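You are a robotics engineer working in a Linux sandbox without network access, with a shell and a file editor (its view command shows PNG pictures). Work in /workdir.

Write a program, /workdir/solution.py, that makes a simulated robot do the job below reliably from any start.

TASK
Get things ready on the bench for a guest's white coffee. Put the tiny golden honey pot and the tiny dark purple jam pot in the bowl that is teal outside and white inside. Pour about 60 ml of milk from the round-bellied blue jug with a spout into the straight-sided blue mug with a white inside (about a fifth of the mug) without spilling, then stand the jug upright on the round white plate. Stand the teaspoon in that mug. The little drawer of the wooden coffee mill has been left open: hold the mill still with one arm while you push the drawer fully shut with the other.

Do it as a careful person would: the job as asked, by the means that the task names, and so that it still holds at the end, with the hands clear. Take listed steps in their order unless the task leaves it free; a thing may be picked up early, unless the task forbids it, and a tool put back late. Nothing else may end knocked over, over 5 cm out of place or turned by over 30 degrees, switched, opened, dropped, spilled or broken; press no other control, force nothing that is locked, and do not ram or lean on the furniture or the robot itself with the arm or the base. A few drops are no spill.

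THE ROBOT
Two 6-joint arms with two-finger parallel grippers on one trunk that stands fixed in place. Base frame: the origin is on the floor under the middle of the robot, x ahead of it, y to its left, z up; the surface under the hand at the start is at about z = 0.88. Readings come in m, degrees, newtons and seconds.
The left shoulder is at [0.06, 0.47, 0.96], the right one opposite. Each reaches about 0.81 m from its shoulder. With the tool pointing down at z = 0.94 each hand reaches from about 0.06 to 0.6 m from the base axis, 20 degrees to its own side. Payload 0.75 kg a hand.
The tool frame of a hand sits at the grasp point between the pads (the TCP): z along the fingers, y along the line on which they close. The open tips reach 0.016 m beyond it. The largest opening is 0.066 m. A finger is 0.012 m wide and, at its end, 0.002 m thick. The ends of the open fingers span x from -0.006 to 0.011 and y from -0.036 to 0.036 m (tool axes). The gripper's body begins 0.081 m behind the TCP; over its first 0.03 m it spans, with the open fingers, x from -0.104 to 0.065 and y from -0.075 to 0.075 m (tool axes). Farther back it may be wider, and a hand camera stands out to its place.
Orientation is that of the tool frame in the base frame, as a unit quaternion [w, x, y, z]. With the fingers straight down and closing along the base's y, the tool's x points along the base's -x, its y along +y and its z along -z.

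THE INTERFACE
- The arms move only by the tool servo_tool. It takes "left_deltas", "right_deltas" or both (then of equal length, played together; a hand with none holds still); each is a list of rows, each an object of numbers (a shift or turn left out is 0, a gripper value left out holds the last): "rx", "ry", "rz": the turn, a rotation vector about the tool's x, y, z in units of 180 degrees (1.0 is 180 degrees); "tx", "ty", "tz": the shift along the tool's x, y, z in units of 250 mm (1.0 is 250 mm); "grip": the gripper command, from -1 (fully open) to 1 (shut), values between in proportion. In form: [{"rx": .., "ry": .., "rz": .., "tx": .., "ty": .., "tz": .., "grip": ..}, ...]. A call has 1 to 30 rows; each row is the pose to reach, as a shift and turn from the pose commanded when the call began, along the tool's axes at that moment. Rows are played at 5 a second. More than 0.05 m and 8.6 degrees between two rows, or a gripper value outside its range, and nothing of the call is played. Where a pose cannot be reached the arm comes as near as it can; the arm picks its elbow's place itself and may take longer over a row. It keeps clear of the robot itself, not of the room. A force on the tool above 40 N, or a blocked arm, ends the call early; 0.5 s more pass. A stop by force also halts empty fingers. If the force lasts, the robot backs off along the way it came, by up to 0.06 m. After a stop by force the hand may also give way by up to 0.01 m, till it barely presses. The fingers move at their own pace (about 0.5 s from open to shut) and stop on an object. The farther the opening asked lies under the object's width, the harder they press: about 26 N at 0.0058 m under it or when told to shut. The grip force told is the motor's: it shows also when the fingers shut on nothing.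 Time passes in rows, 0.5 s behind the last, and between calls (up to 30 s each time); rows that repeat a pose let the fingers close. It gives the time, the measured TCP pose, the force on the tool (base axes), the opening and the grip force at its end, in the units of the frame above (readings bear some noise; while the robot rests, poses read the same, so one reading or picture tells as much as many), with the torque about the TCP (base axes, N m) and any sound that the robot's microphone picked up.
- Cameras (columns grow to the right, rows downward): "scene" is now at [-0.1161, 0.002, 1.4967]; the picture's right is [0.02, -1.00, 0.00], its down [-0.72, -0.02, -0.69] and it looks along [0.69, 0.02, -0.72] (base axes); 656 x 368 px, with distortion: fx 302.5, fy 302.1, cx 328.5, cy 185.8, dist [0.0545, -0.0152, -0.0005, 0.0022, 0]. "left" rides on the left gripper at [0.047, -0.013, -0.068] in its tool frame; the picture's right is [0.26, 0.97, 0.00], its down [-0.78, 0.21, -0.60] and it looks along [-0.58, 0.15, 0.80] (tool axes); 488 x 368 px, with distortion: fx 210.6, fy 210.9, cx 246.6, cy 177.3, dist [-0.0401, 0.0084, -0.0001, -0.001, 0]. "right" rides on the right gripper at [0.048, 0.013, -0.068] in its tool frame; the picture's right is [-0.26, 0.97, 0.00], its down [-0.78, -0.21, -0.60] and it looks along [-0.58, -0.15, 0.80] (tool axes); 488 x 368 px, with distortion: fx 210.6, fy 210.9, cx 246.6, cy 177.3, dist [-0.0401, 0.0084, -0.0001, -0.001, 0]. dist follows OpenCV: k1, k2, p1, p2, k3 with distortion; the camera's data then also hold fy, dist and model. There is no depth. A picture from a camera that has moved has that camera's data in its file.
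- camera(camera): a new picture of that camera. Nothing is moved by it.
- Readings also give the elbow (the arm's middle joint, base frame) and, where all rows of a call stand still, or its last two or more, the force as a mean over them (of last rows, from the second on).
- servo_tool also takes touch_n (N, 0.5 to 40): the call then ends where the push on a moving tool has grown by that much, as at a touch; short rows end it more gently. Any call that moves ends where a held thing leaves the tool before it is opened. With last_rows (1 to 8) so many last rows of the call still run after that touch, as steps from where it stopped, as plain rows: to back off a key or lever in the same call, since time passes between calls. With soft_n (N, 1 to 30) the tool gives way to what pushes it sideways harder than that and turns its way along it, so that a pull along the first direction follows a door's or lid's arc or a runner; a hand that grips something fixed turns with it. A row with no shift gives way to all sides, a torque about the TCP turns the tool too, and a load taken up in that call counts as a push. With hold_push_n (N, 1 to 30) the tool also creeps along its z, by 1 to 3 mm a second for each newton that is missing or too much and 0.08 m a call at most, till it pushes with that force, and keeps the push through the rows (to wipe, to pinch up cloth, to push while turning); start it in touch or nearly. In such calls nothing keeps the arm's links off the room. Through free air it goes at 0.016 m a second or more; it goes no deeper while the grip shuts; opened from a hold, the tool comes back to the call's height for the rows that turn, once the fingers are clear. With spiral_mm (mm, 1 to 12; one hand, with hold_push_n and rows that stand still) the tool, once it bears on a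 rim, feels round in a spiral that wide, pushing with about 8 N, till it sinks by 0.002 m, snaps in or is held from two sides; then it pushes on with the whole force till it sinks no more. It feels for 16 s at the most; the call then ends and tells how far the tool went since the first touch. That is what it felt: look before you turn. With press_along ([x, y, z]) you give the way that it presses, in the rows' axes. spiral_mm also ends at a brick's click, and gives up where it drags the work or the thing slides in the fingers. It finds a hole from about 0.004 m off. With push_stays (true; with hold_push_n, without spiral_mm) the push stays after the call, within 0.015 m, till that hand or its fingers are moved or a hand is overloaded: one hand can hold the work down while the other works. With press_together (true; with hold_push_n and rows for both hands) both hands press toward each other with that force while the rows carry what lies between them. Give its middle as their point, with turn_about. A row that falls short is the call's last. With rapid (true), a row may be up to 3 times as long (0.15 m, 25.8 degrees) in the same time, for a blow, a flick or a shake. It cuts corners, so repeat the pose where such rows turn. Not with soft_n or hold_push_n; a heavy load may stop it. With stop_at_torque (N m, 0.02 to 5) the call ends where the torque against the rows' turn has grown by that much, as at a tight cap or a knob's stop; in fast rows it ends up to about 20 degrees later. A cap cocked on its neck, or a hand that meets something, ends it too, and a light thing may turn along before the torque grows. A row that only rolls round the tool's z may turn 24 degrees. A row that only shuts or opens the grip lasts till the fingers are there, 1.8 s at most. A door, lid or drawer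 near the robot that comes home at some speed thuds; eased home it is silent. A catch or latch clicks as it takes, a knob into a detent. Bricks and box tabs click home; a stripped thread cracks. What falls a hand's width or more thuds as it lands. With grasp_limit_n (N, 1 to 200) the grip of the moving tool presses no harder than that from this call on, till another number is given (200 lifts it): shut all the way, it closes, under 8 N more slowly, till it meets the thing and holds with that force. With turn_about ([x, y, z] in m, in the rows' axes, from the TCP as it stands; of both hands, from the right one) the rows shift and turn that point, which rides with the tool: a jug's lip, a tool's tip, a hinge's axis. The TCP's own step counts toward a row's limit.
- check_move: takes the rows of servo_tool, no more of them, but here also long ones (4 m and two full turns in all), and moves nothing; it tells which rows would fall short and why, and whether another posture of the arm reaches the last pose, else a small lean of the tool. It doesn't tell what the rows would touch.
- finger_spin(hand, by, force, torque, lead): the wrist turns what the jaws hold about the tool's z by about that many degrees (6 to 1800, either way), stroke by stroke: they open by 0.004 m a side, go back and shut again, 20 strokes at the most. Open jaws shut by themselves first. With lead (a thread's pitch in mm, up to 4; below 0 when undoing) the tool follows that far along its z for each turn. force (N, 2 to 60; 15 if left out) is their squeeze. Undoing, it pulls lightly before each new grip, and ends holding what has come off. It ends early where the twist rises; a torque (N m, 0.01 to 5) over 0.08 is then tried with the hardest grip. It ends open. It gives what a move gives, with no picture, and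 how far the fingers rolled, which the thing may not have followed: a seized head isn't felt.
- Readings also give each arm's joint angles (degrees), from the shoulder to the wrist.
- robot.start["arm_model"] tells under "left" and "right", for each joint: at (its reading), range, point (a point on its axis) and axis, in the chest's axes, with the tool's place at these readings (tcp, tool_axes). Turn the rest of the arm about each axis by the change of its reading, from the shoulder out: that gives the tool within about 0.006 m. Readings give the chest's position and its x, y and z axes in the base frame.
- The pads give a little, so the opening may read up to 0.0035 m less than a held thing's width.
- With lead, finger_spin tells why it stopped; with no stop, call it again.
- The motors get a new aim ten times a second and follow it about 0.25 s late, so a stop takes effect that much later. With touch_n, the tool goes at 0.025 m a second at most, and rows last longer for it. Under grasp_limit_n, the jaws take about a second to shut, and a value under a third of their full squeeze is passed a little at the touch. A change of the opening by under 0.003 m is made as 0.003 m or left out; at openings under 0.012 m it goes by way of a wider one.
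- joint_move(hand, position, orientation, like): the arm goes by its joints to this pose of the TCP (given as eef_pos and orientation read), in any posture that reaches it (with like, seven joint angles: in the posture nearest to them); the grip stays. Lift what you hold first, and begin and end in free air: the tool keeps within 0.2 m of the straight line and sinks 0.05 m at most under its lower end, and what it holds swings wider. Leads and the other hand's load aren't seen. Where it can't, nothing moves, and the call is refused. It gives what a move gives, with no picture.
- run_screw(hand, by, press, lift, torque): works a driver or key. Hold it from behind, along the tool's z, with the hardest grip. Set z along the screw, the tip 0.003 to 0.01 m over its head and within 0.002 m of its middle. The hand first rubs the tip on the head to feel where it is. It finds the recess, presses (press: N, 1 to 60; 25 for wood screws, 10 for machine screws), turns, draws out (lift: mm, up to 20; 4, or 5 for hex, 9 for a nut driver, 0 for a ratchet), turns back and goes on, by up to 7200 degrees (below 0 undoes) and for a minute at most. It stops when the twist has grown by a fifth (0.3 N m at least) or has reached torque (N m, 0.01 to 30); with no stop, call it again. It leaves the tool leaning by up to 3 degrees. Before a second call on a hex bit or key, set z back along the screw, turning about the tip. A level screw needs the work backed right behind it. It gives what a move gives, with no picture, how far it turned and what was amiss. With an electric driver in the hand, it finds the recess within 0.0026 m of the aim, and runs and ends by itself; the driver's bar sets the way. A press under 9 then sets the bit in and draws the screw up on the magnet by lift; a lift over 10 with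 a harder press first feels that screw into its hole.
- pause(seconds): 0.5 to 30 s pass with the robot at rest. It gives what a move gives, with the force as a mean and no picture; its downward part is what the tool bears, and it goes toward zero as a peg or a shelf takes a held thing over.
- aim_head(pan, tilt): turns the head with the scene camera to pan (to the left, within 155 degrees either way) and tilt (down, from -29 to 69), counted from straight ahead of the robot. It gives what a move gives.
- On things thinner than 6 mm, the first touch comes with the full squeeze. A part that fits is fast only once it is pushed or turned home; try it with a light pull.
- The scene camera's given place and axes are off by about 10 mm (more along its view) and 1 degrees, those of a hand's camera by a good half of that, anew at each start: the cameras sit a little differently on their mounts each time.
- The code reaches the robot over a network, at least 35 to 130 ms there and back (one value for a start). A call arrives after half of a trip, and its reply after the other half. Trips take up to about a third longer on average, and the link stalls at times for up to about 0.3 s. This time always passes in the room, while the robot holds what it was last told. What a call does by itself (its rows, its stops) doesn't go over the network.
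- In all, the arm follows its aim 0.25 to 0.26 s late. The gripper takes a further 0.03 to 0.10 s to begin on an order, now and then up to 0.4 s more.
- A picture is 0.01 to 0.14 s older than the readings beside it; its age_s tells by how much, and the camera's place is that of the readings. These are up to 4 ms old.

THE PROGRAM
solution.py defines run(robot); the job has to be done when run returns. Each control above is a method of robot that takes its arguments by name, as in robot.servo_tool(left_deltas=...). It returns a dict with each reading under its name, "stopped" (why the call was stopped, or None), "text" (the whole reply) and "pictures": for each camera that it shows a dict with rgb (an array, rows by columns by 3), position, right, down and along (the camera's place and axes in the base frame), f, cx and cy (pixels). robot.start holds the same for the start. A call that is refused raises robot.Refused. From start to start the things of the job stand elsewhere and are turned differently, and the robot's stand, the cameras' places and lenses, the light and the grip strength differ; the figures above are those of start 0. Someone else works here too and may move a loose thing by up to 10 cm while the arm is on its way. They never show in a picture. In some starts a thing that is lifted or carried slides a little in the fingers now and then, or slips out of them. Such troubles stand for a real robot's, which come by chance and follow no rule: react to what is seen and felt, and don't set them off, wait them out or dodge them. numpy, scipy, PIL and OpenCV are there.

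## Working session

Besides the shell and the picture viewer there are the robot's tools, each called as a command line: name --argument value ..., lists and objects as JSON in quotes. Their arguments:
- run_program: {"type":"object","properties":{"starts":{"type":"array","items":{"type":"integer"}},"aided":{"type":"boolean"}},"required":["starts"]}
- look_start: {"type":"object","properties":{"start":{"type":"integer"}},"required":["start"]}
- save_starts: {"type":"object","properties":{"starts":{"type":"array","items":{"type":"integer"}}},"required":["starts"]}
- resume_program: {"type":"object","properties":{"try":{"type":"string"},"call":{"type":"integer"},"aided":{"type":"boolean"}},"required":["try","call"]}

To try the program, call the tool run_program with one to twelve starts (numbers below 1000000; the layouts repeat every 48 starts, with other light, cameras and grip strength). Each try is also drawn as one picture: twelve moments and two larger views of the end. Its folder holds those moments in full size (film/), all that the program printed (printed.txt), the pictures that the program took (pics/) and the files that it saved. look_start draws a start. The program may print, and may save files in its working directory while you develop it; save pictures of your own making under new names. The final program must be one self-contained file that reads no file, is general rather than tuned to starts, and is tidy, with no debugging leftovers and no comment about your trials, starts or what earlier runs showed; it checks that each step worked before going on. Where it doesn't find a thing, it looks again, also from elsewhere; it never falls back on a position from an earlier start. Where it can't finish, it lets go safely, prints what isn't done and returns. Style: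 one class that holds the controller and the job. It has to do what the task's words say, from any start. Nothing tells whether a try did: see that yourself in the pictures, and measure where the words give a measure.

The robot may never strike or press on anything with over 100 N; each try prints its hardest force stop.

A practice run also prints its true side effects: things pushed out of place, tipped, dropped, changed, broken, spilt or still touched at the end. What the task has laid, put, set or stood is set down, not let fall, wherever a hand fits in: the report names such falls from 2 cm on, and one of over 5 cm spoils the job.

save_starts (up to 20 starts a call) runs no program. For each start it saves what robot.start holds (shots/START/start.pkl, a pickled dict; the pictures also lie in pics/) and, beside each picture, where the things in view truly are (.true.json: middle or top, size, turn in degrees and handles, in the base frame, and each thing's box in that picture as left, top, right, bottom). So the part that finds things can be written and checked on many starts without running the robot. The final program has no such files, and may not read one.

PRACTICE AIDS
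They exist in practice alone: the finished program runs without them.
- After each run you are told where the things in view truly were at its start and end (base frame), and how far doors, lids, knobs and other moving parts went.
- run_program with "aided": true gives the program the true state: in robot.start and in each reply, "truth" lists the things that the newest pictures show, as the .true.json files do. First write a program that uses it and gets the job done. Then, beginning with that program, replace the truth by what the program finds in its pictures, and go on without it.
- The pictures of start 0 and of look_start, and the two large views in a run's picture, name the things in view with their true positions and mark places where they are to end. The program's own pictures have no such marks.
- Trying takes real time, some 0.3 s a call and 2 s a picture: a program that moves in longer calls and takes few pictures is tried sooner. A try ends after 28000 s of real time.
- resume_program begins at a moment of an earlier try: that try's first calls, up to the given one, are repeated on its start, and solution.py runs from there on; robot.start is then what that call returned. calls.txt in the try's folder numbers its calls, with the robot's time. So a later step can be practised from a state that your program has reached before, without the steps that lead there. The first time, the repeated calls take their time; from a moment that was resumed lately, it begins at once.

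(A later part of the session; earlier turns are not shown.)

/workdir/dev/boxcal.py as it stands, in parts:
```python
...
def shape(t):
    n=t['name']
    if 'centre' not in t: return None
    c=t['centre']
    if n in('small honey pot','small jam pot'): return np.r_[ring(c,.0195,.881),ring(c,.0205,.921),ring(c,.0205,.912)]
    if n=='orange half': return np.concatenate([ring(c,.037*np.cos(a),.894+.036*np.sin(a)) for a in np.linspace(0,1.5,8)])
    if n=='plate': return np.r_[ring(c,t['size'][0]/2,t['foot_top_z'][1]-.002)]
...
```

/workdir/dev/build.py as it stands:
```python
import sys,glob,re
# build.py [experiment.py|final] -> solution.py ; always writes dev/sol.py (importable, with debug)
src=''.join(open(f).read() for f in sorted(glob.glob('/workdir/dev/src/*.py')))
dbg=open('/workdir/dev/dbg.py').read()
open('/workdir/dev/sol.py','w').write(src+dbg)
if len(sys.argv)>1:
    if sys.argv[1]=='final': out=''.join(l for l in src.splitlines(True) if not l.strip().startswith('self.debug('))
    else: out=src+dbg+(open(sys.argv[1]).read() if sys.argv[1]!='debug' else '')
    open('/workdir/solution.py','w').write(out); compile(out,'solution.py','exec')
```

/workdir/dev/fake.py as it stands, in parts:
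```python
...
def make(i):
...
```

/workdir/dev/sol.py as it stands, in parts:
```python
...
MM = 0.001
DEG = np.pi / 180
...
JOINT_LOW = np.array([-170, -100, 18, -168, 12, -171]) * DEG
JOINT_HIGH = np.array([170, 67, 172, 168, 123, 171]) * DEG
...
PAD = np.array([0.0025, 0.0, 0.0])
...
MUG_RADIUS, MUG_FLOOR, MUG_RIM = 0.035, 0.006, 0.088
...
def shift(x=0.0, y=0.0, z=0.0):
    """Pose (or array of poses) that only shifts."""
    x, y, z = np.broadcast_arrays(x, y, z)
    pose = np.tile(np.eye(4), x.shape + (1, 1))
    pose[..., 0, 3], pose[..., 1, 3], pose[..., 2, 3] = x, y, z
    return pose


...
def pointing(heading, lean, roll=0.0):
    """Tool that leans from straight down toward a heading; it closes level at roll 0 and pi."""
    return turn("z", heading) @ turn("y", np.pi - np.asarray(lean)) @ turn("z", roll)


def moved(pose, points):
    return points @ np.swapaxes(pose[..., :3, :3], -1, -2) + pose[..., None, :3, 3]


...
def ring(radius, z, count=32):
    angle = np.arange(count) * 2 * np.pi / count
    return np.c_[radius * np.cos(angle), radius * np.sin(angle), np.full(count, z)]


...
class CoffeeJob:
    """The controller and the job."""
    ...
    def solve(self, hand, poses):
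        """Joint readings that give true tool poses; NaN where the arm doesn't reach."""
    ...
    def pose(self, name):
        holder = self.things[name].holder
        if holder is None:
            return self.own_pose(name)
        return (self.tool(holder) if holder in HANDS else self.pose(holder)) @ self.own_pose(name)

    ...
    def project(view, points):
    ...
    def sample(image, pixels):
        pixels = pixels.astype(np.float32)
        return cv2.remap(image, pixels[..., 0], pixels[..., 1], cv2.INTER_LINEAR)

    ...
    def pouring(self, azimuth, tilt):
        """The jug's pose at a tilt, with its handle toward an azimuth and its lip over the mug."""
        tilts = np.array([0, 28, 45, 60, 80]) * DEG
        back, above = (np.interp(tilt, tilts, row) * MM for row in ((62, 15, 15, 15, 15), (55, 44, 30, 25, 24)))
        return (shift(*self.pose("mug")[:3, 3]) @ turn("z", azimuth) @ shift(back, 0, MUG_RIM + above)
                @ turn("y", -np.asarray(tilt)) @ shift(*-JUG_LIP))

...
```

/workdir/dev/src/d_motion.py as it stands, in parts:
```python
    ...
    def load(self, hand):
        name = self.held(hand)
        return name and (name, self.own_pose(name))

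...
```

```bash
cd /workdir; for s in 13 1 19 35; do echo == $s; grep "^RES\|TROUBLE\|^azim" runs/011_start$s/log.txt | grep -v released | cut -c1-130; done
```

```text
== 13
RES gripped (8, 39.5, 54) 0.0099 23.1 ([0.26, -0.048, 0.93], -95.0, 0)
RES lifted 0.0099 ([0.26, -0.05, 0.945], -95.0, 3)
RES waited 0.0099 ([0.261, -0.049, 0.966], -95.0, 3)
RES gripped (22, 39.5, 52) 0.0059 23.0 ([0.261, -0.047, 0.93], -95.0, 0)
RES lifted 0.0059 ([0.26, -0.049, 0.944], -95.0, 1)
RES waited 0.0059 ([0.262, -0.048, 0.966], -95.0, 2)
RES gripped (38, 39.5, 46) 0.0059 22.9 ([0.261, -0.048, 0.93], -96.0, 0)
RES lifted 0.0059 ([0.26, -0.049, 0.937], -96.0, 9)
RES waited 0.0059 ([0.259, -0.05, 0.958], -96.0, 11)
RES gripped (0, 43, 73) 0.0135 22.7 ([0.264, -0.048, 0.93], -96.0, 0)
RES lifted 0.0125 ([0.262, -0.06, 0.944], -97.0, 25)
TROUBLE the jug is not between the fingers
RES jugtop left 0.0 0.03 ([0.244, -0.084, 0.93], -125.0, 0)
== 1
RES gripped (22, 39.5, 52) 0.0058 32.7 ([0.317, 0.026, 0.93], -169.0, 0)
RES lifted 0.0058 ([0.316, 0.025, 0.941], -169.0, 1)
RES waited 0.0058 ([0.317, 0.026, 0.961], -169.0, 1)
RES gripped (38, 39.5, 46) 0.0058 33.2 ([0.319, 0.025, 0.93], -169.0, 0)
RES lifted 0.0058 ([0.317, 0.022, 0.94], -169.0, 1)
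RES waited 0.0058 ([0.318, 0.023, 0.961], -169.0, 2)
TROUBLE the right arm has no free way
RES gripped (52, 38, 52) 0.0064 33.0 ([0.321, 0.024, 0.93], -167.0, 0)
RES lifted 0.0061 ([0.32, 0.021, 0.938], -167.0, 3)
RES waited 0.0061 ([0.321, 0.021, 0.959], -167.0, 4)
RES gripped (8, 39.5, 54) 0.0106 33.3 ([0.318, 0.022, 0.93], -166.0, 0)
RES lifted 0.0106 ([0.317, 0.021, 0.942], -167.0, 1)
RES waited 0.0106 ([0.317, 0.021, 0.965], -167.0, 1)
RES jugtop left 0.0 0.0304 ([0.317, 0.021, 0.93], -167.0, 0)
RES gripped (22, 39.5, 52) 0.0058 33.3 ([0.317, 0.02, 0.93], -167.0, 1)
RES lifted right 0.2 0.0058 ([0.316, 0.02, 0.962], -167.0, 1)
azimuth 0.0 [[-1. -1. -1. -1. -1. -1. -1. -1. -1. -1. -1. -1. -1. -1. -1. -1. -1. -1. -1. -1. -1. -1. -1. -1. -1. -1. -1. -1. -1. 
== 19
RES gripped (0, 43, 73) 0.0124 22.1 ([0.333, -0.006, 0.93], -174.0, 0)
RES lifted 0.0117 ([0.323, -0.009, 0.94], -175.0, 16)
RES gripped (52, 38, 52) 0.0064 22.1 ([0.308, -0.012, 0.93], -173.0, 0)
RES lifted 0.0067 ([0.306, -0.013, 0.937], -172.0, 6)
RES waited 0.0064 ([0.305, -0.011, 0.957], -172.0, 8)
RES gripped (8, 39.5, 54) 0.0094 22.0 ([0.306, -0.01, 0.93], -170.0, 0)
RES lifted 0.0092 ([0.304, -0.01, 0.944], -171.0, 5)
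RES waited 0.0092 ([0.304, -0.01, 0.968], -171.0, 5)
RES gripped (22, 39.5, 52) 0.0062 22.1 ([0.306, -0.012, 0.93], -171.0, 0)
RES lifted 0.0062 ([0.305, -0.014, 0.941], -171.0, 2)
RES waited 0.0062 ([0.303, -0.012, 0.963], -171.0, 2)
RES gripped (38, 39.5, 46) 0.0064 22.5 ([0.301, -0.014, 0.93], -169.0, 0)
RES lifted 0.0062 ([0.299, -0.013, 0.937], -169.0, 10)
RES waited 0.0062 ([0.294, -0.013, 0.95], -169.0, 16)
RES jugtop left 0.0 0.0301 ([0.297, -0.011, 0.93], -168.0, 0)
RES gripped (22, 39.5, 52) 0.0062 21.8 ([0.297, -0.011, 0.93], -168.0, 0)
RES lifted right 3.1 0.0062 ([0.296, -0.013, 0.96], -168.0, 3)
azimuth 290.0 [[-1.    -1.    -1.    -1.    -1.    -1.    -1.    -1.    -1.    -1.    -1.    -1.    -1.     0.005  0.005  0.    -0
RES empty left 0.9 0.0062 ([0.422, -0.242, 0.971], -70.0, 2)
RES empty scene 1.0 0.0062 ([0.422, -0.242, 0.971], -70.0, 2)
RES t28a left 28.2 0.0062 ([0.41, -0.215, 0.995], -70.0, 30)
RES t28 right 29.0 0.0062 ([0.411, -0.214, 0.995], -70.0, 30)
RES t28 left 29.8 0.0062 ([0.411, -0.214, 0.995], -70.0, 30)
RES t45a left 44.5 0.0062 ([0.411, -0.214, 1.002], -71.0, 44)
RES t45 right 43.8 0.0062 ([0.411, -0.214, 1.003], -71.0, 44)
RES t45 left 44.2 0.0062 ([0.411, -0.214, 1.003], -71.0, 44)
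RES t50a left 50.4 0.0062 ([0.411, -0.215, 1.007], -71.0, 50)
RES t50 right 49.9 0.0062 ([0.412, -0.215, 1.008], -71.0, 50)
RES t50 left 50.2 0.0062 ([0.412, -0.215, 1.008], -71.0, 50)
RES t55a left 54.9 0.0062 ([0.41, -0.215, 1.015], -71.0, 55)
RES t55 right 54.7 0.0062 ([0.41, -0.214, 1.015], -71.0, 55)
RES t55 left 54.8 0.0062 ([0.41, -0.214, 1.015], -71.0, 55)
RES t60a left 59.9 0.0062 ([0.41, -0.211, 1.018], -70.0, 60)
RES t60 right 60.1 0.0062 ([0.41, -0.21, 1.018], -70.0, 60)
RES t60 left 60.1 0.0062 ([0.41, -0.21, 1.018], -70.0, 60)
RES t65a left 64.9 0.0062 ([0.408, -0.21, 1.024], -69.0, 65)
RES t65 right 64.9 0.0062 ([0.409, -0.209, 1.024], -69.0, 65)
RES t65 left 65.0 0.0062 ([0.409, -0.209, 1.025], -69.0, 65)
RES t70a left 70.1 0.0062 ([0.408, -0.208, 1.029], -70.0, 70)
RES t70 right 69.9 0.0062 ([0.408, -0.208, 1.029], -70.0, 70)
RES t70 left 70.0 0.0062 ([0.408, -0.208, 1.029], -70.0, 70)
RES t0a left 0.2 0.0062 ([0.42, -0.242, 0.975], -70.0, 1)
RES t0 right 0.5 0.0062 ([0.42, -0.242, 0.974], -70.0, 1)
RES t0 left 0.5 0.0062 ([0.42, -0.242, 0.974], -70.0, 1)
RES mug0 right 0.3 0.0301 ([0.341, -0.4, 0.935], -40.0, 0)
RES mug20 right 0.3 0.0301 ([0.341, -0.4, 0.935], -40.0, 0)
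RES mug30 right 0.3 0.0301 ([0.341, -0.4, 0.935], -40.0, 0)
RES jugend right 0.3 0.0301 ([0.341, -0.4, 0.935], -40.0, 0)
== 35
RES gripped (38, 39.5, 46) 0.0059 19.6 ([0.316, 0.061, 0.93], -95.0, 0)
RES lifted 0.006 ([0.316, 0.057, 0.936], -95.0, 9)
RES waited 0.006 ([0.316, 0.056, 0.952], -95.0, 13)
TROUBLE no room
RES gripped (52, 38, 52) 0.0065 20.5 ([0.317, 0.061, 0.93], -93.0, 0)
RES lifted 0.0066 ([0.315, 0.059, 0.934], -93.0, 6)
RES waited 0.0097 ([0.314, 0.053, 0.939], -93.0, 14)
RES gripped (8, 39.5, 54) 0.0116 19.7 ([0.318, 0.062, 0.93], -94.0, 1)
RES lifted 0.0115 ([0.316, 0.056, 0.94], -93.0, 3)
RES waited 0.0115 ([0.317, 0.054, 0.958], -93.0, 3)
RES gripped (22, 39.5, 52) 0.0064 19.7 ([0.317, 0.06, 0.93], -94.0, 0)
RES lifted 0.0064 ([0.317, 0.059, 0.941], -94.0, 1)
RES waited 0.0064 ([0.317, 0.059, 0.962], -94.0, 1)
RES jugtop left 0.0 0.0304 ([0.318, 0.062, 0.93], -93.0, 0)
RES gripped (22, 39.5, 52) 0.0063 19.6 ([0.318, 0.062, 0.93], -94.0, 0)
RES lifted right 2.0 0.0063 ([0.317, 0.061, 0.957], -94.0, 2)
azimuth 300.0 [[-1.    -1.    -1.    -1.    -1.    -1.    -1.    -1.    -1.    -1.    -1.    -1.    -1.     0.005  0.005  0.005 -1
RES empty left 1.2 0.0063 ([0.486, -0.246, 0.966], -60.0, 1)
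RES empty scene 1.2 0.0063 ([0.486, -0.246, 0.966], -60.0, 1)
RES t28a left 28.1 0.0063 ([0.471, -0.218, 0.994], -60.0, 28)
RES t28 right 28.5 0.0063 ([0.472, -0.218, 0.996], -60.0, 29)
RES t28 left 28.7 0.0063 ([0.472, -0.218, 0.996], -60.0, 29)
RES t45a left 45.6 0.0063 ([0.474, -0.22, 1.001], -60.0, 48)
RES t45 right 47.7 0.0063 ([0.474, -0.22, 1.004], -60.0, 48)
RES t45 left 47.9 0.0063 ([0.474, -0.22, 1.004], -60.0, 48)
RES t50a left 50.0 0.0063 ([0.472, -0.219, 1.007], -60.0, 50)
RES t50 right 50.3 0.0063 ([0.472, -0.22, 1.006], -59.0, 50)
RES t50 left 50.3 0.0063 ([0.472, -0.22, 1.006], -59.0, 50)
RES t55a left 55.2 0.0063 ([0.472, -0.219, 1.013], -60.0, 55)
RES t55 right 55.1 0.0063 ([0.472, -0.219, 1.013], -60.0, 55)
RES t55 left 55.2 0.0063 ([0.472, -0.219, 1.013], -60.0, 55)
RES t60a left 60.1 0.0063 ([0.472, -0.215, 1.018], -60.0, 60)
RES t60 right 60.0 0.0062 ([0.471, -0.215, 1.019], -60.0, 60)
RES t60 left 60.1 0.0062 ([0.471, -0.215, 1.019], -60.0, 60)
RES t65a left 64.8 0.0062 ([0.471, -0.213, 1.023], -59.0, 64)
RES t65 right 64.8 0.0062 ([0.471, -0.213, 1.024], -59.0, 65)
RES t65 left 64.8 0.0062 ([0.471, -0.213, 1.024], -59.0, 65)
RES t70a left 69.7 0.0062 ([0.468, -0.212, 1.028], -59.0, 69)
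RES t70 right 70.0 0.0062 ([0.468, -0.212, 1.028], -60.0, 70)
RES t70 left 70.0 0.0062 ([0.468, -0.212, 1.028], -60.0, 70)
RES t0a left 0.8 0.0062 ([0.486, -0.244, 0.972], -60.0, 1)
RES t0 right 1.0 0.0062 ([0.486, -0.244, 0.971], -60.0, 1)
RES t0 left 1.1 0.0062 ([0.486, -0.244, 0.971], -60.0, 1)
RES mug0 right 0.3 0.0302 ([0.412, -0.389, 0.935], -30.0, 0)
RES mug20 right 0.3 0.0302 ([0.412, -0.389, 0.935], -30.0, 0)
RES mug30 right 0.3 0.0302 ([0.412, -0.389, 0.935], -30.0, 0)
RES jugend right 0.3 0.0302 ([0.412, -0.389, 0.935], -30.0, 0)
```

```bash
cd /workdir/dev
cat > rec.py <<'E'
import pickle,sys,cv2,numpy as np
def sheet(f,cam,tags=None,cols=4,sc=1.0,out='v.png'):
    rec=pickle.load(open(f,'rb')); ims=[]
    for tag,vs,mug,jug in rec:
        if tags and tag not in tags: continue
        for c,l,p in vs:
            if c==cam:
                im=cv2.resize(np.ascontiguousarray(l['rgb'][:,:,::-1]),None,fx=sc,fy=sc,interpolation=cv2.INTER_CUBIC); cv2.putText(im,tag,(4,14),0,.5,(0,255,255),1); ims.append(im)
    while len(ims)%cols: ims.append(ims[0]*0)
    cv2.imwrite(out,np.vstack([np.hstack(ims[r:r+cols]) for r in range(0,len(ims),cols)]))
if __name__=='__main__': sheet(sys.argv[1],sys.argv[2],sys.argv[3:])
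E
python3 rec.py ../runs/011_start19/rec.pkl left jugtop empty t45 t50 t55a t55 t60a t60 t65a t65 t70 t0
```

```text
(no output)
```

View /workdir/dev/v.png

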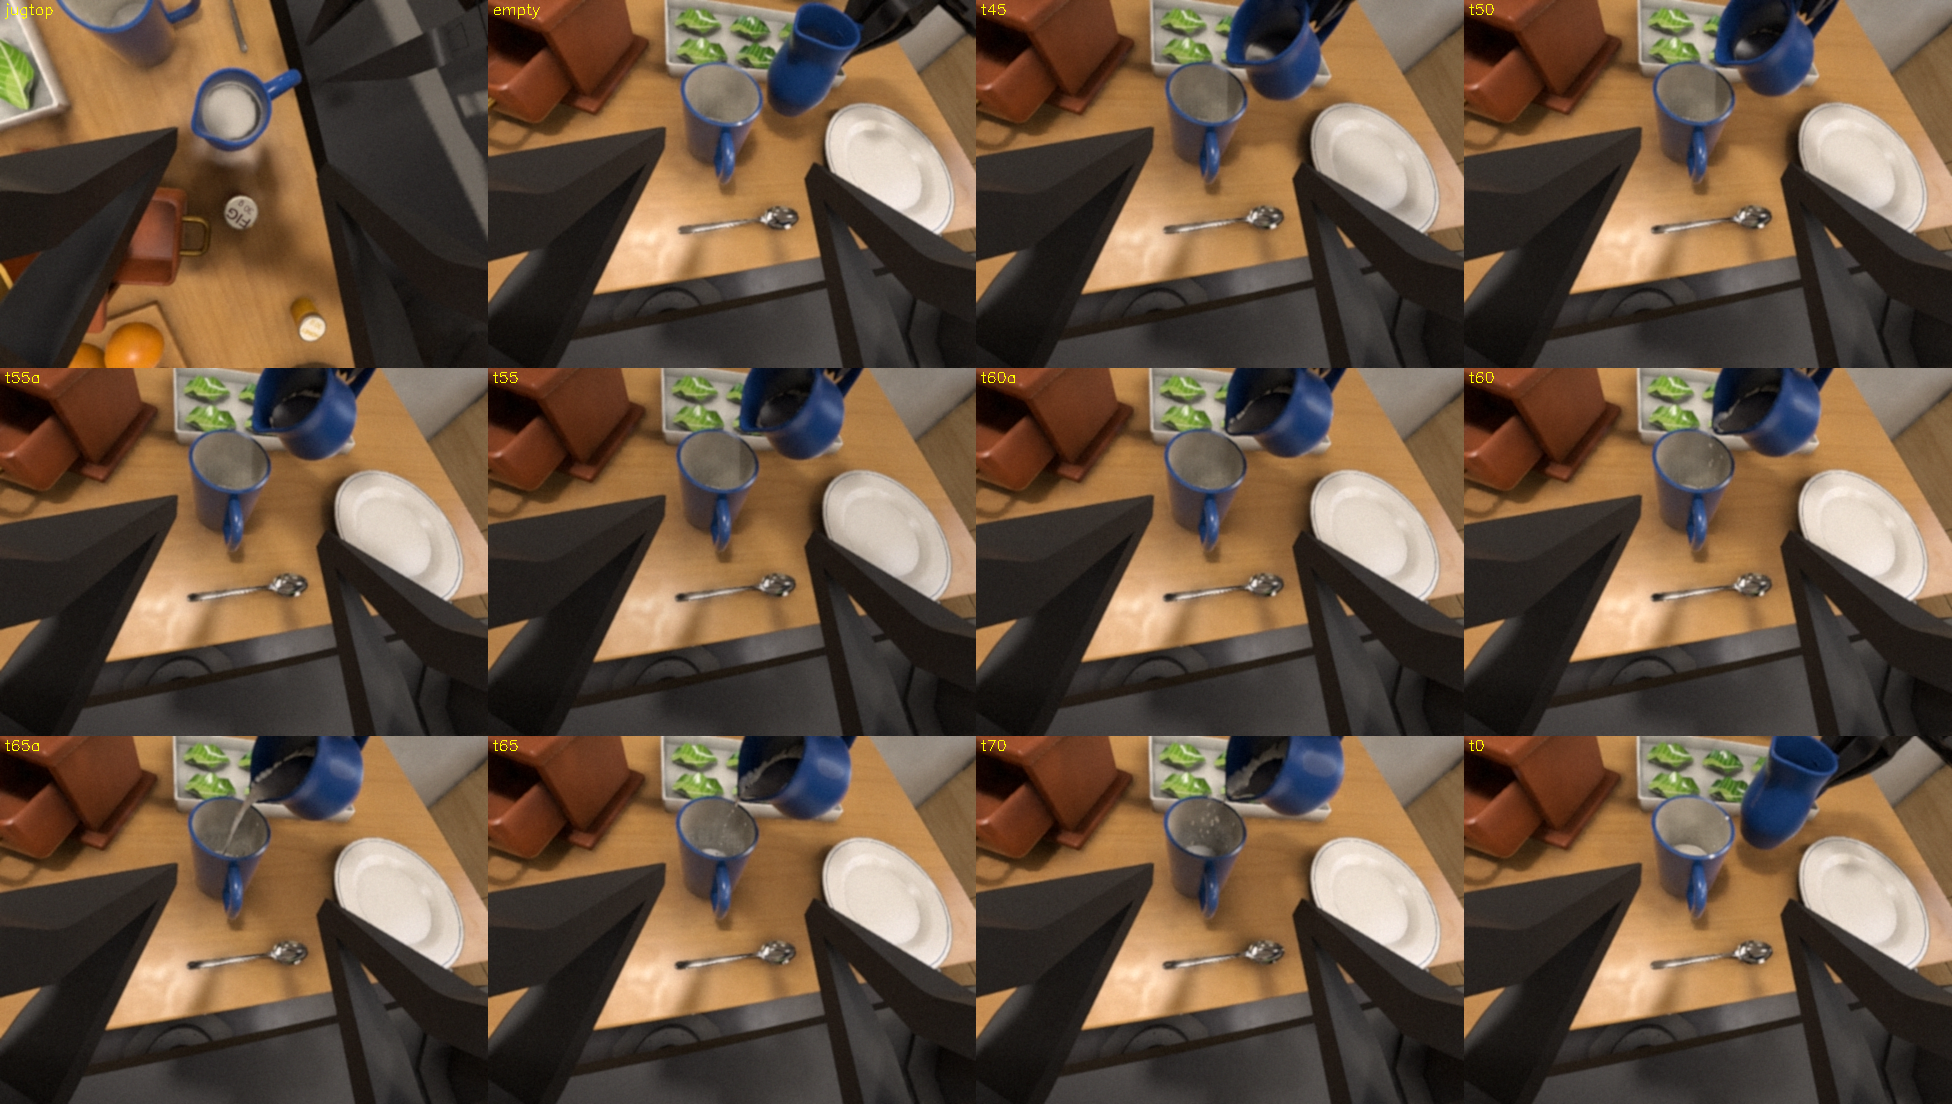

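```bash
cd /workdir/dev; python3 - <<'E'
import pickle,cv2,numpy as np,sol
from sol import *
rows=[]
for s in (19,35):
    rec=pickle.load(open(f'../runs/011_start{s}/rec.pkl','rb')); ims=[]
    for tag,vs,mug,jug in rec:
        if tag in ('jugtop','jugend','mug0','mug20','mug30','t0','t65','empty'):
            c,l,p=[v for v in vs if v[0]==('right' if tag[:3]=='mug' or tag=='jugend' else 'left')][0]
            v=Record(lens=l,back=np.linalg.inv(p)); o=jug if 'jug' in tag else mug; h=.1 if 'jug' in tag else .088
            px=CoffeeJob.project(v,moved(o,ring(.042,h))); cx=px.mean(0); r=np.ptp(px,axis=0).max()/2*1.05
            M=np.array([[190/r,0,190-190/r*cx[0]],[0,190/r,190-190/r*cx[1]]])
            im=cv2.warpAffine(np.ascontiguousarray(l['rgb'][:,:,::-1]),M,(380,380),flags=cv2.INTER_CUBIC); cv2.putText(im,f'{s} {tag}',(4,14),0,.5,(0,255,255),1); ims.append(im)
    rows+= [np.hstack(ims[:4]),np.hstack(ims[4:])]
cv2.imwrite('v.png',np.vstack(rows))
E
```

```text
(no output)
```

View /workdir/dev/v.png

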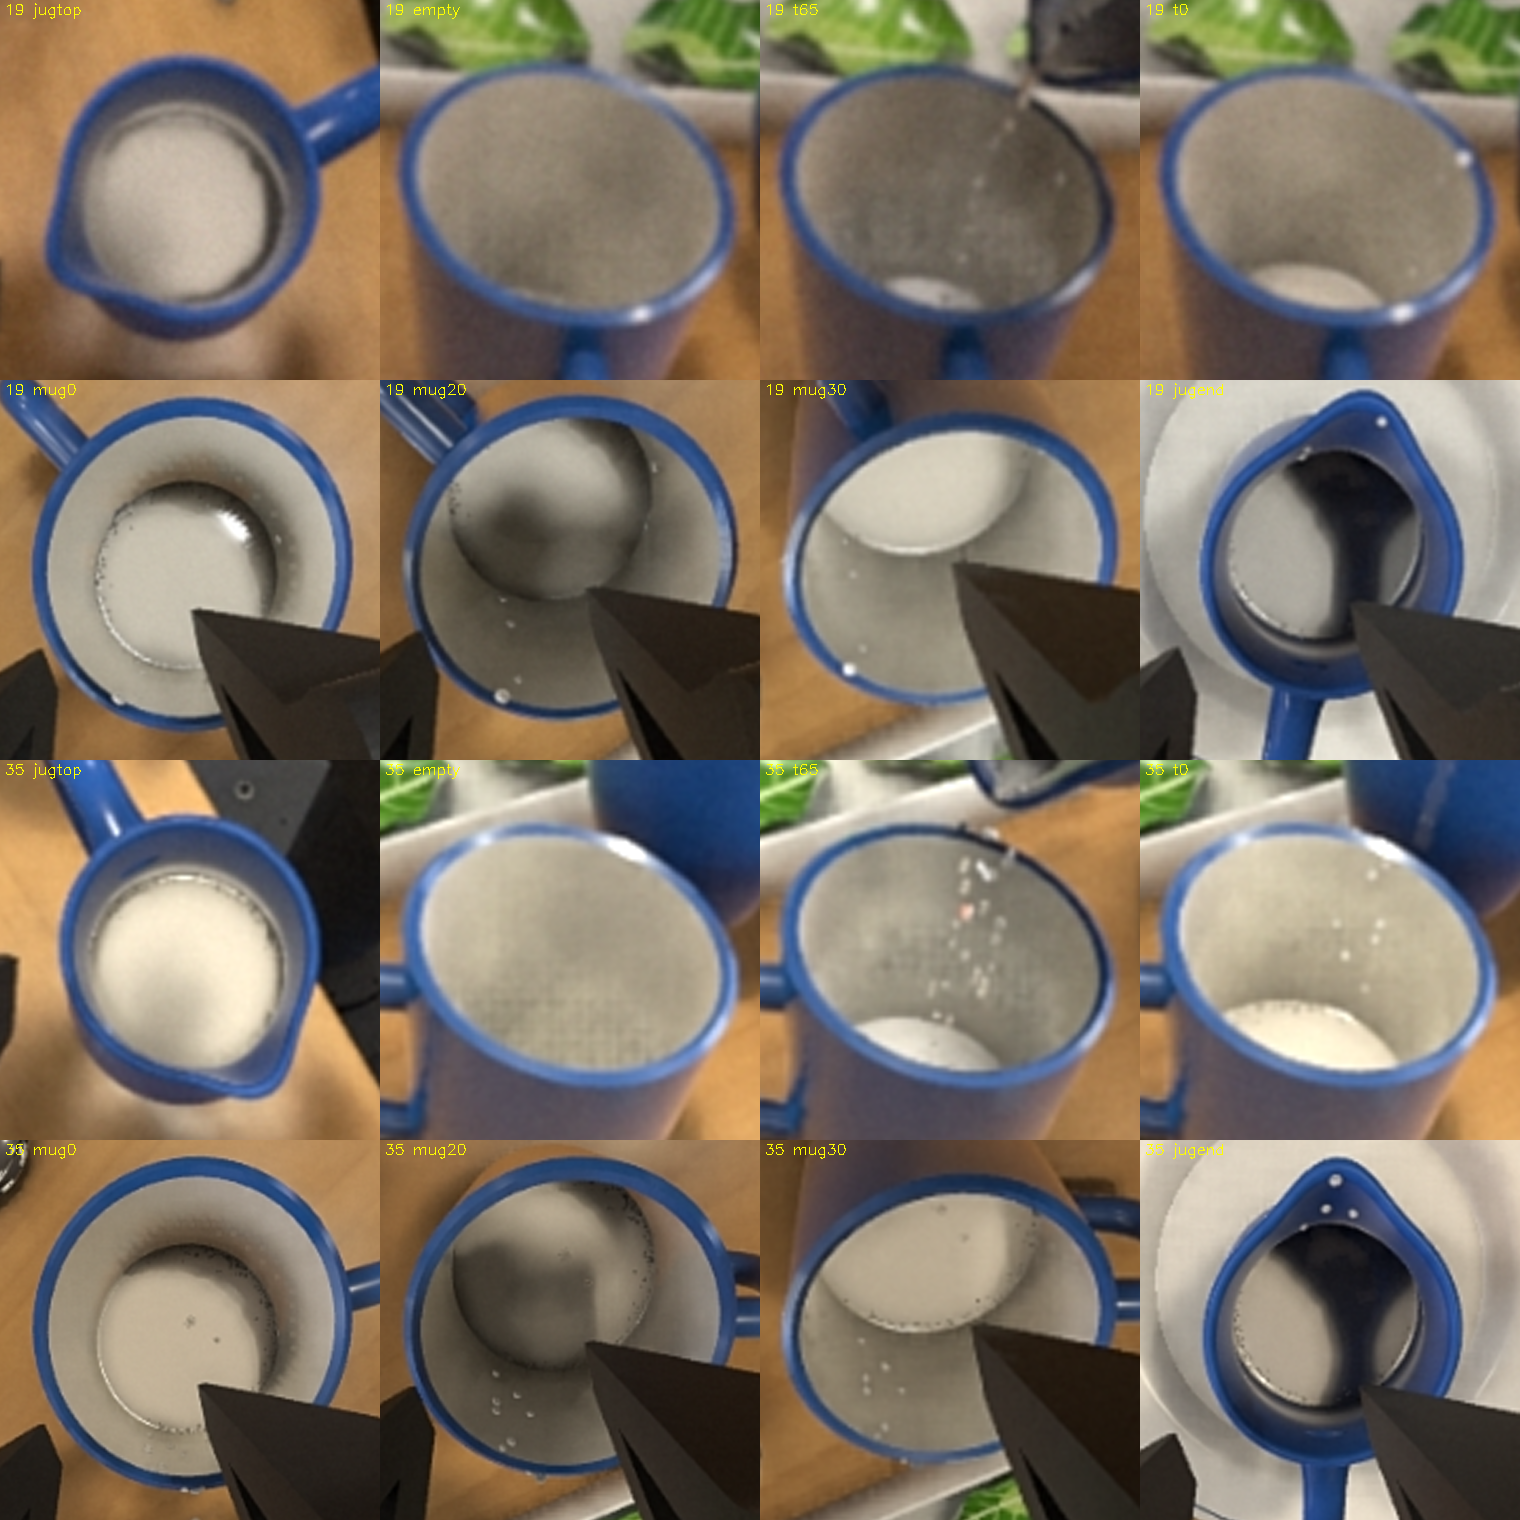

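```bash
cd /workdir/dev; cat > t_level.py <<'E'
import pickle,cv2,numpy as np,sol,sys
from sol import *
def prof(l,p,mug,r=.035,hs=np.arange(2,60,.5)*MM):
    v=Record(lens=l,back=np.linalg.inv(p)); cam=moved(np.linalg.inv(mug),p[None,:3,3])[0]
    g=np.log(cv2.GaussianBlur(l['rgb'].astype(np.float32).mean(2),(0,0),.5)+4)
    away=np.arctan2(-cam[1],-cam[0]); a=away+np.linspace(-75,75,61)*DEG
    P=np.stack(np.broadcast_arrays(r*np.cos(a),r*np.sin(a),hs[:,None]),-1)
    t=(MUG_RIM-P[...,2:])/(cam[2]-P[...,2:]); at=P+t*(cam-P); vis=np.hypot(at[...,0],at[...,1])<.032
    px=CoffeeJob.project(v,moved(mug,P.reshape(-1,3))).reshape(P.shape[:2]+(2,))
    S=CoffeeJob.sample(g,px); return S,vis
if __name__=='__main__':
  tiles=[]
  for s in (19,35):
    rec=pickle.load(open(f'../runs/011_start{s}/rec.pkl','rb')); row=[]
    for tag,vs,mug,jug in rec:
        if tag in ('mug0','mug20','mug30','t0','t65','t60','t70','empty'):
            c,l,p=[v for v in vs if v[0]==('right' if tag[:3]=='mug' else 'left')][0]
            out=[]
            for r in (.033,.034,.035,.036):
                S,vis=prof(l,p,mug,r); D=(S[:-4]-S[4:]); w=vis[:-4]; sc=(np.abs(D)*w).sum(1)/(w.sum(1)+8); k=sc.argmax(); out.append(f'{3+k*.5:.1f}/{sc[k]:.3f}')
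            cam=moved(np.linalg.inv(mug),p[None,:3,3])[0]
            print(s,tag,out,(cam*1e3).round())
            S,vis=prof(l,p,mug); im=np.clip((S-np.median(S[vis]))*200+128,0,255)*(.4+.6*vis); im=cv2.resize(np.uint8(im)[::-1],None,fx=3.5,fy=3.5); cv2.putText(im,tag,(4,14),0,.5,255,1); row.append(im)
    tiles.append(np.hstack(row))
  cv2.imwrite('v.png',np.vstack(tiles))
E
python3 t_level.py
```

```text
19 empty ['6.5/0.025', '5.5/0.026', '4.0/0.024', '3.0/0.025'] [146. -38. 239.]
19 t60 ['8.0/0.037', '7.0/0.034', '5.5/0.031', '4.5/0.033'] [147. -37. 238.]
19 t65 ['13.5/0.125', '12.5/0.123', '11.0/0.122', '10.0/0.120'] [147. -37. 238.]
19 t70 ['19.5/0.098', '18.0/0.098', '17.0/0.096', '15.5/0.094'] [147. -37. 237.]
19 t0 ['21.0/0.142', '20.0/0.139', '18.5/0.138', '17.5/0.135'] [147. -36. 236.]
19 mug0 ['22.5/0.112', '16.5/0.109', '11.0/0.106', '5.0/0.102'] [  0.   4. 227.]
19 mug20 ['19.5/0.091', '16.5/0.088', '14.5/0.088', '12.0/0.085'] [ 48. -26. 221.]
19 mug30 ['20.0/0.150', '18.5/0.147', '16.5/0.139', '15.0/0.135'] [103. -25. 246.]
35 empty ['34.5/0.014', '32.5/0.015', '31.5/0.014', '30.0/0.014'] [ 48. 151. 236.]
35 t60 ['17.5/0.119', '16.5/0.115', '15.0/0.113', '13.5/0.111'] [ 48. 147. 236.]
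35 t65 ['24.5/0.161', '23.5/0.158', '22.0/0.160', '21.0/0.158'] [ 48. 147. 235.]
35 t70 ['31.0/0.149', '30.0/0.147', '29.0/0.144', '27.5/0.140'] [ 47. 147. 235.]
35 t0 ['32.5/0.181', '31.5/0.179', '30.5/0.175', '29.5/0.169'] [ 47. 147. 234.]
35 mug0 ['34.5/0.144', '30.0/0.140', '25.5/0.136', '21.0/0.131'] [ -3.  -4. 202.]
35 mug20 ['33.5/0.088', '31.0/0.082', '28.0/0.078', '26.0/0.072'] [-11.  47. 197.]
35 mug30 ['32.0/0.187', '30.5/0.187', '29.0/0.174', '27.0/0.171'] [-21.  93. 225.]
```

View /workdir/dev/v.png

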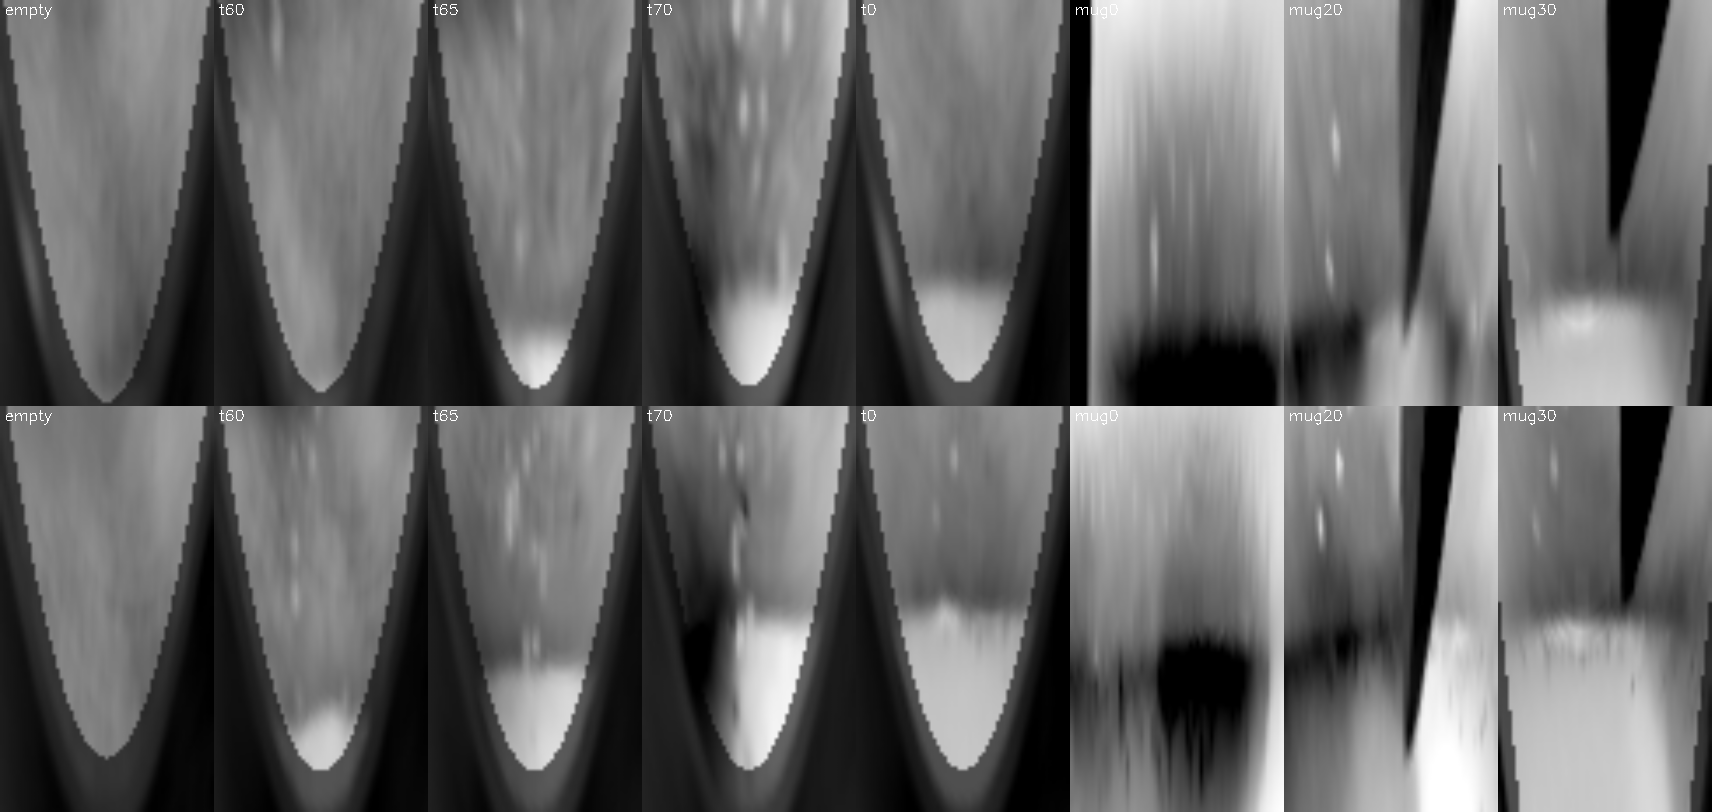

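```bash
cd /workdir/dev
cat > t_p.py <<'E'
from fake import *
def hgrasp(lean, x, z, roll): return shift(x * MM, 0, z * MM) @ pointing(np.pi, lean * DEG, roll) @ shift(-PAD[0], 0, -0.016)
sol.JOINT_LOW[:]=-9; sol.JOINT_HIGH[:]=9
for i in (1,19):
  J,R=make(i); print(J.pose('mug')[:3,3])
  for a in range(0,360,20):
    print(a,*[ (J.solve('right',J.pouring(a*DEG,t*DEG)@hgrasp(22,39.5,52,0))/DEG).round() for t in (0,50,75)])
E
python3 build.py; python3 t_p.py
```

```text
[ 0.45299711 -0.0853316   0.88      ]
0 [  32.   62.   11.   14.  125. -142.] [  44.   52.   16.  -19.   92. -140.] [  52.   27.   66.  -48.   58. -112.]
20 [  38.   63.   11.    8.  127. -159.] [  44.   51.   17.  -11.   86. -157.] [  49.   22.   74.  -36.   41. -132.]
40 [  43.   63.   11.    1.  128. -176.] [  44.   51.   17.   -2.   84. -176.] [  45.   20.   77.   -8.   30. -170.]
60 [ 49.  63.  11.  -5. 127. 166.] [ 44.  51.  17.   7.  85. 165.] [ 41.  21.  76.  27.  35. 146.]
80 [ 54.  62.  11. -12. 126. 149.] [ 44.  51.  16.  16.  89. 147.] [ 38.  25.  70.  44.  50. 120.]
100 [ 59.  62.  11. -17. 123. 132.] [ 44.  52.  15.  23.  96. 130.] [ 36.  31.  60.  50.  69. 105.]
120 [ 64.  60.  11. -21. 120. 115.] [ 44.  54.  11.  28. 105. 114.] [35. 39. 45. 53. 90. 97.]
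140 [ 67.  58.  11. -23. 115.  98.] [ 44.  54.  11.  31. 114.  97.] [ 35.  57.  11.  58. 114.  99.]
160 [ 68.  29.  65. -22.  86.  89.] [ 44.  54.  11.  31. 124.  80.] [ 36.  58.  11.  58. 129.  88.]
180 [ 66.  14.  88. -21.  70.  72.] [ 44.  54.  11.  26. 133.  59.] [ 38.  59.  11.  55. 142.  74.]
200 [ 59.   3. 103. -16.  58.  45.] [ 44.  54.  11.  17. 139.  35.] [ 41.  59.  11.  42. 155.  52.]
220 [ 47.  -3. 110.  -3.  51.   9.] [ 44.  54.  11.   3. 143.   7.] [ 44.  60.  11.  10. 162.  11.]
240 [ 35.  -1. 107.  11.  54. -31.] [ 44.  54.  11. -12. 141. -23.] [ 47.  59.  11. -31. 159. -37.]
260 [ 25.   8.  96.  20.  64. -61.] [ 44.  54.  11. -23. 136. -49.] [ 49.  59.  11. -50. 148. -65.]
280 [ 21.  22.  76.  22.  78. -82.] [ 45.  54.  11. -29. 128. -71.] [ 52.  59.  11. -57. 135. -82.]
300 [ 21.  41.  44.  22.  98. -96.] [ 45.  54.  11. -31. 119. -90.] [ 53.  58.  11. -59. 121. -94.]
320 [  23.   59.   11.   22.  118. -107.] [  45.   54.   11.  -30.  109. -107.] [ 54.  45.  35. -54.  99. -96.]
340 [  27.   61.   11.   19.  122. -125.] [  45.   53.   14.  -25.  100. -123.] [  54.   34.   55.  -52.   78. -101.]
[ 0.38 -0.13  0.88]
0 [  32.   60.   11.   14.  127. -141.] [  47.   22.   69.  -21.   71. -129.] [  56.   11.   91.  -53.   56. -102.]
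20 [  38.   61.   11.    9.  129. -158.] [  47.   22.   69.  -14.   65. -150.] [  53.    7.   96.  -45.   38. -121.]
40 [  45.   61.   11.    2.  129. -174.] [  47.   22.   69.   -4.   62. -172.] [  48.    5.   99.  -16.   25. -160.]
60 [ 51.  61.  11.  -4. 129. 169.] [ 47.  22.  69.   7.  62. 165.] [ 44.   5.  98.  29.  28. 144.]
80 [ 57.  61.  11. -11. 128. 152.] [ 47.  22.  69.  16.  67. 143.] [ 39.   8.  95.  49.  44. 113.]
100 [ 63.  60.  11. -16. 126. 136.] [ 47.  22.  69.  23.  73. 123.] [37. 13. 88. 54. 62. 97.]
120 [ 68.  58.  11. -21. 123. 119.] [ 47.  22.  69.  27.  82. 105.] [35. 19. 79. 54. 81. 87.]
140 [ 72.  31.  61. -20.  96. 112.] [47. 22. 68. 28. 91. 87.] [36. 25. 69. 52. 99. 78.]
160 [ 75.  15.  86. -22.  81.  98.] [ 47.  22.  68.  26. 101.  69.] [ 37.  32.  57.  48. 116.  69.]
180 [ 73.   1. 105. -23.  69.  81.] [ 47.  22.  68.  21. 109.  50.] [ 40.  39.  45.  43. 132.  59.]
200 [ 67. -11. 118. -19.  59.  55.] [ 47.  22.  68.  13. 115.  30.] [ 42.  46.  33.  34. 147.  43.]
220 [ 53. -18. 125.  -6.  52.  15.] [ 47.  22.  68.   4. 118.   8.] [ 46.  50.  24.  12. 158.  14.]
240 [ 36. -17. 124.  11.  53. -30.] [ 47.  22.  68.  -7. 117. -15.] [ 49.  49.  27. -21. 155. -26.]
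260 [ 24.  -7. 114.  21.  62. -64.] [ 47.  22.  68. -16. 113. -36.] [ 52.  44.  37. -38. 142. -49.]
280 [ 19.   6.  99.  23.  73. -87.] [ 47.  22.  68. -23. 106. -56.] [ 55.  37.  49. -45. 127. -62.]
300 [  19.   20.   79.   22.   86. -103.] [ 47.  22.  68. -27.  98. -75.] [ 57.  30.  61. -49. 110. -72.]
320 [  22.   37.   51.   20.  102. -115.] [ 47.  22.  68. -28.  88. -93.] [ 58.  23.  73. -52.  93. -81.]
340 [  27.   59.   11.   19.  124. -124.] [  47.   22.   69.  -26.   79. -111.] [ 58.  17.  82. -54.  75. -90.]
```

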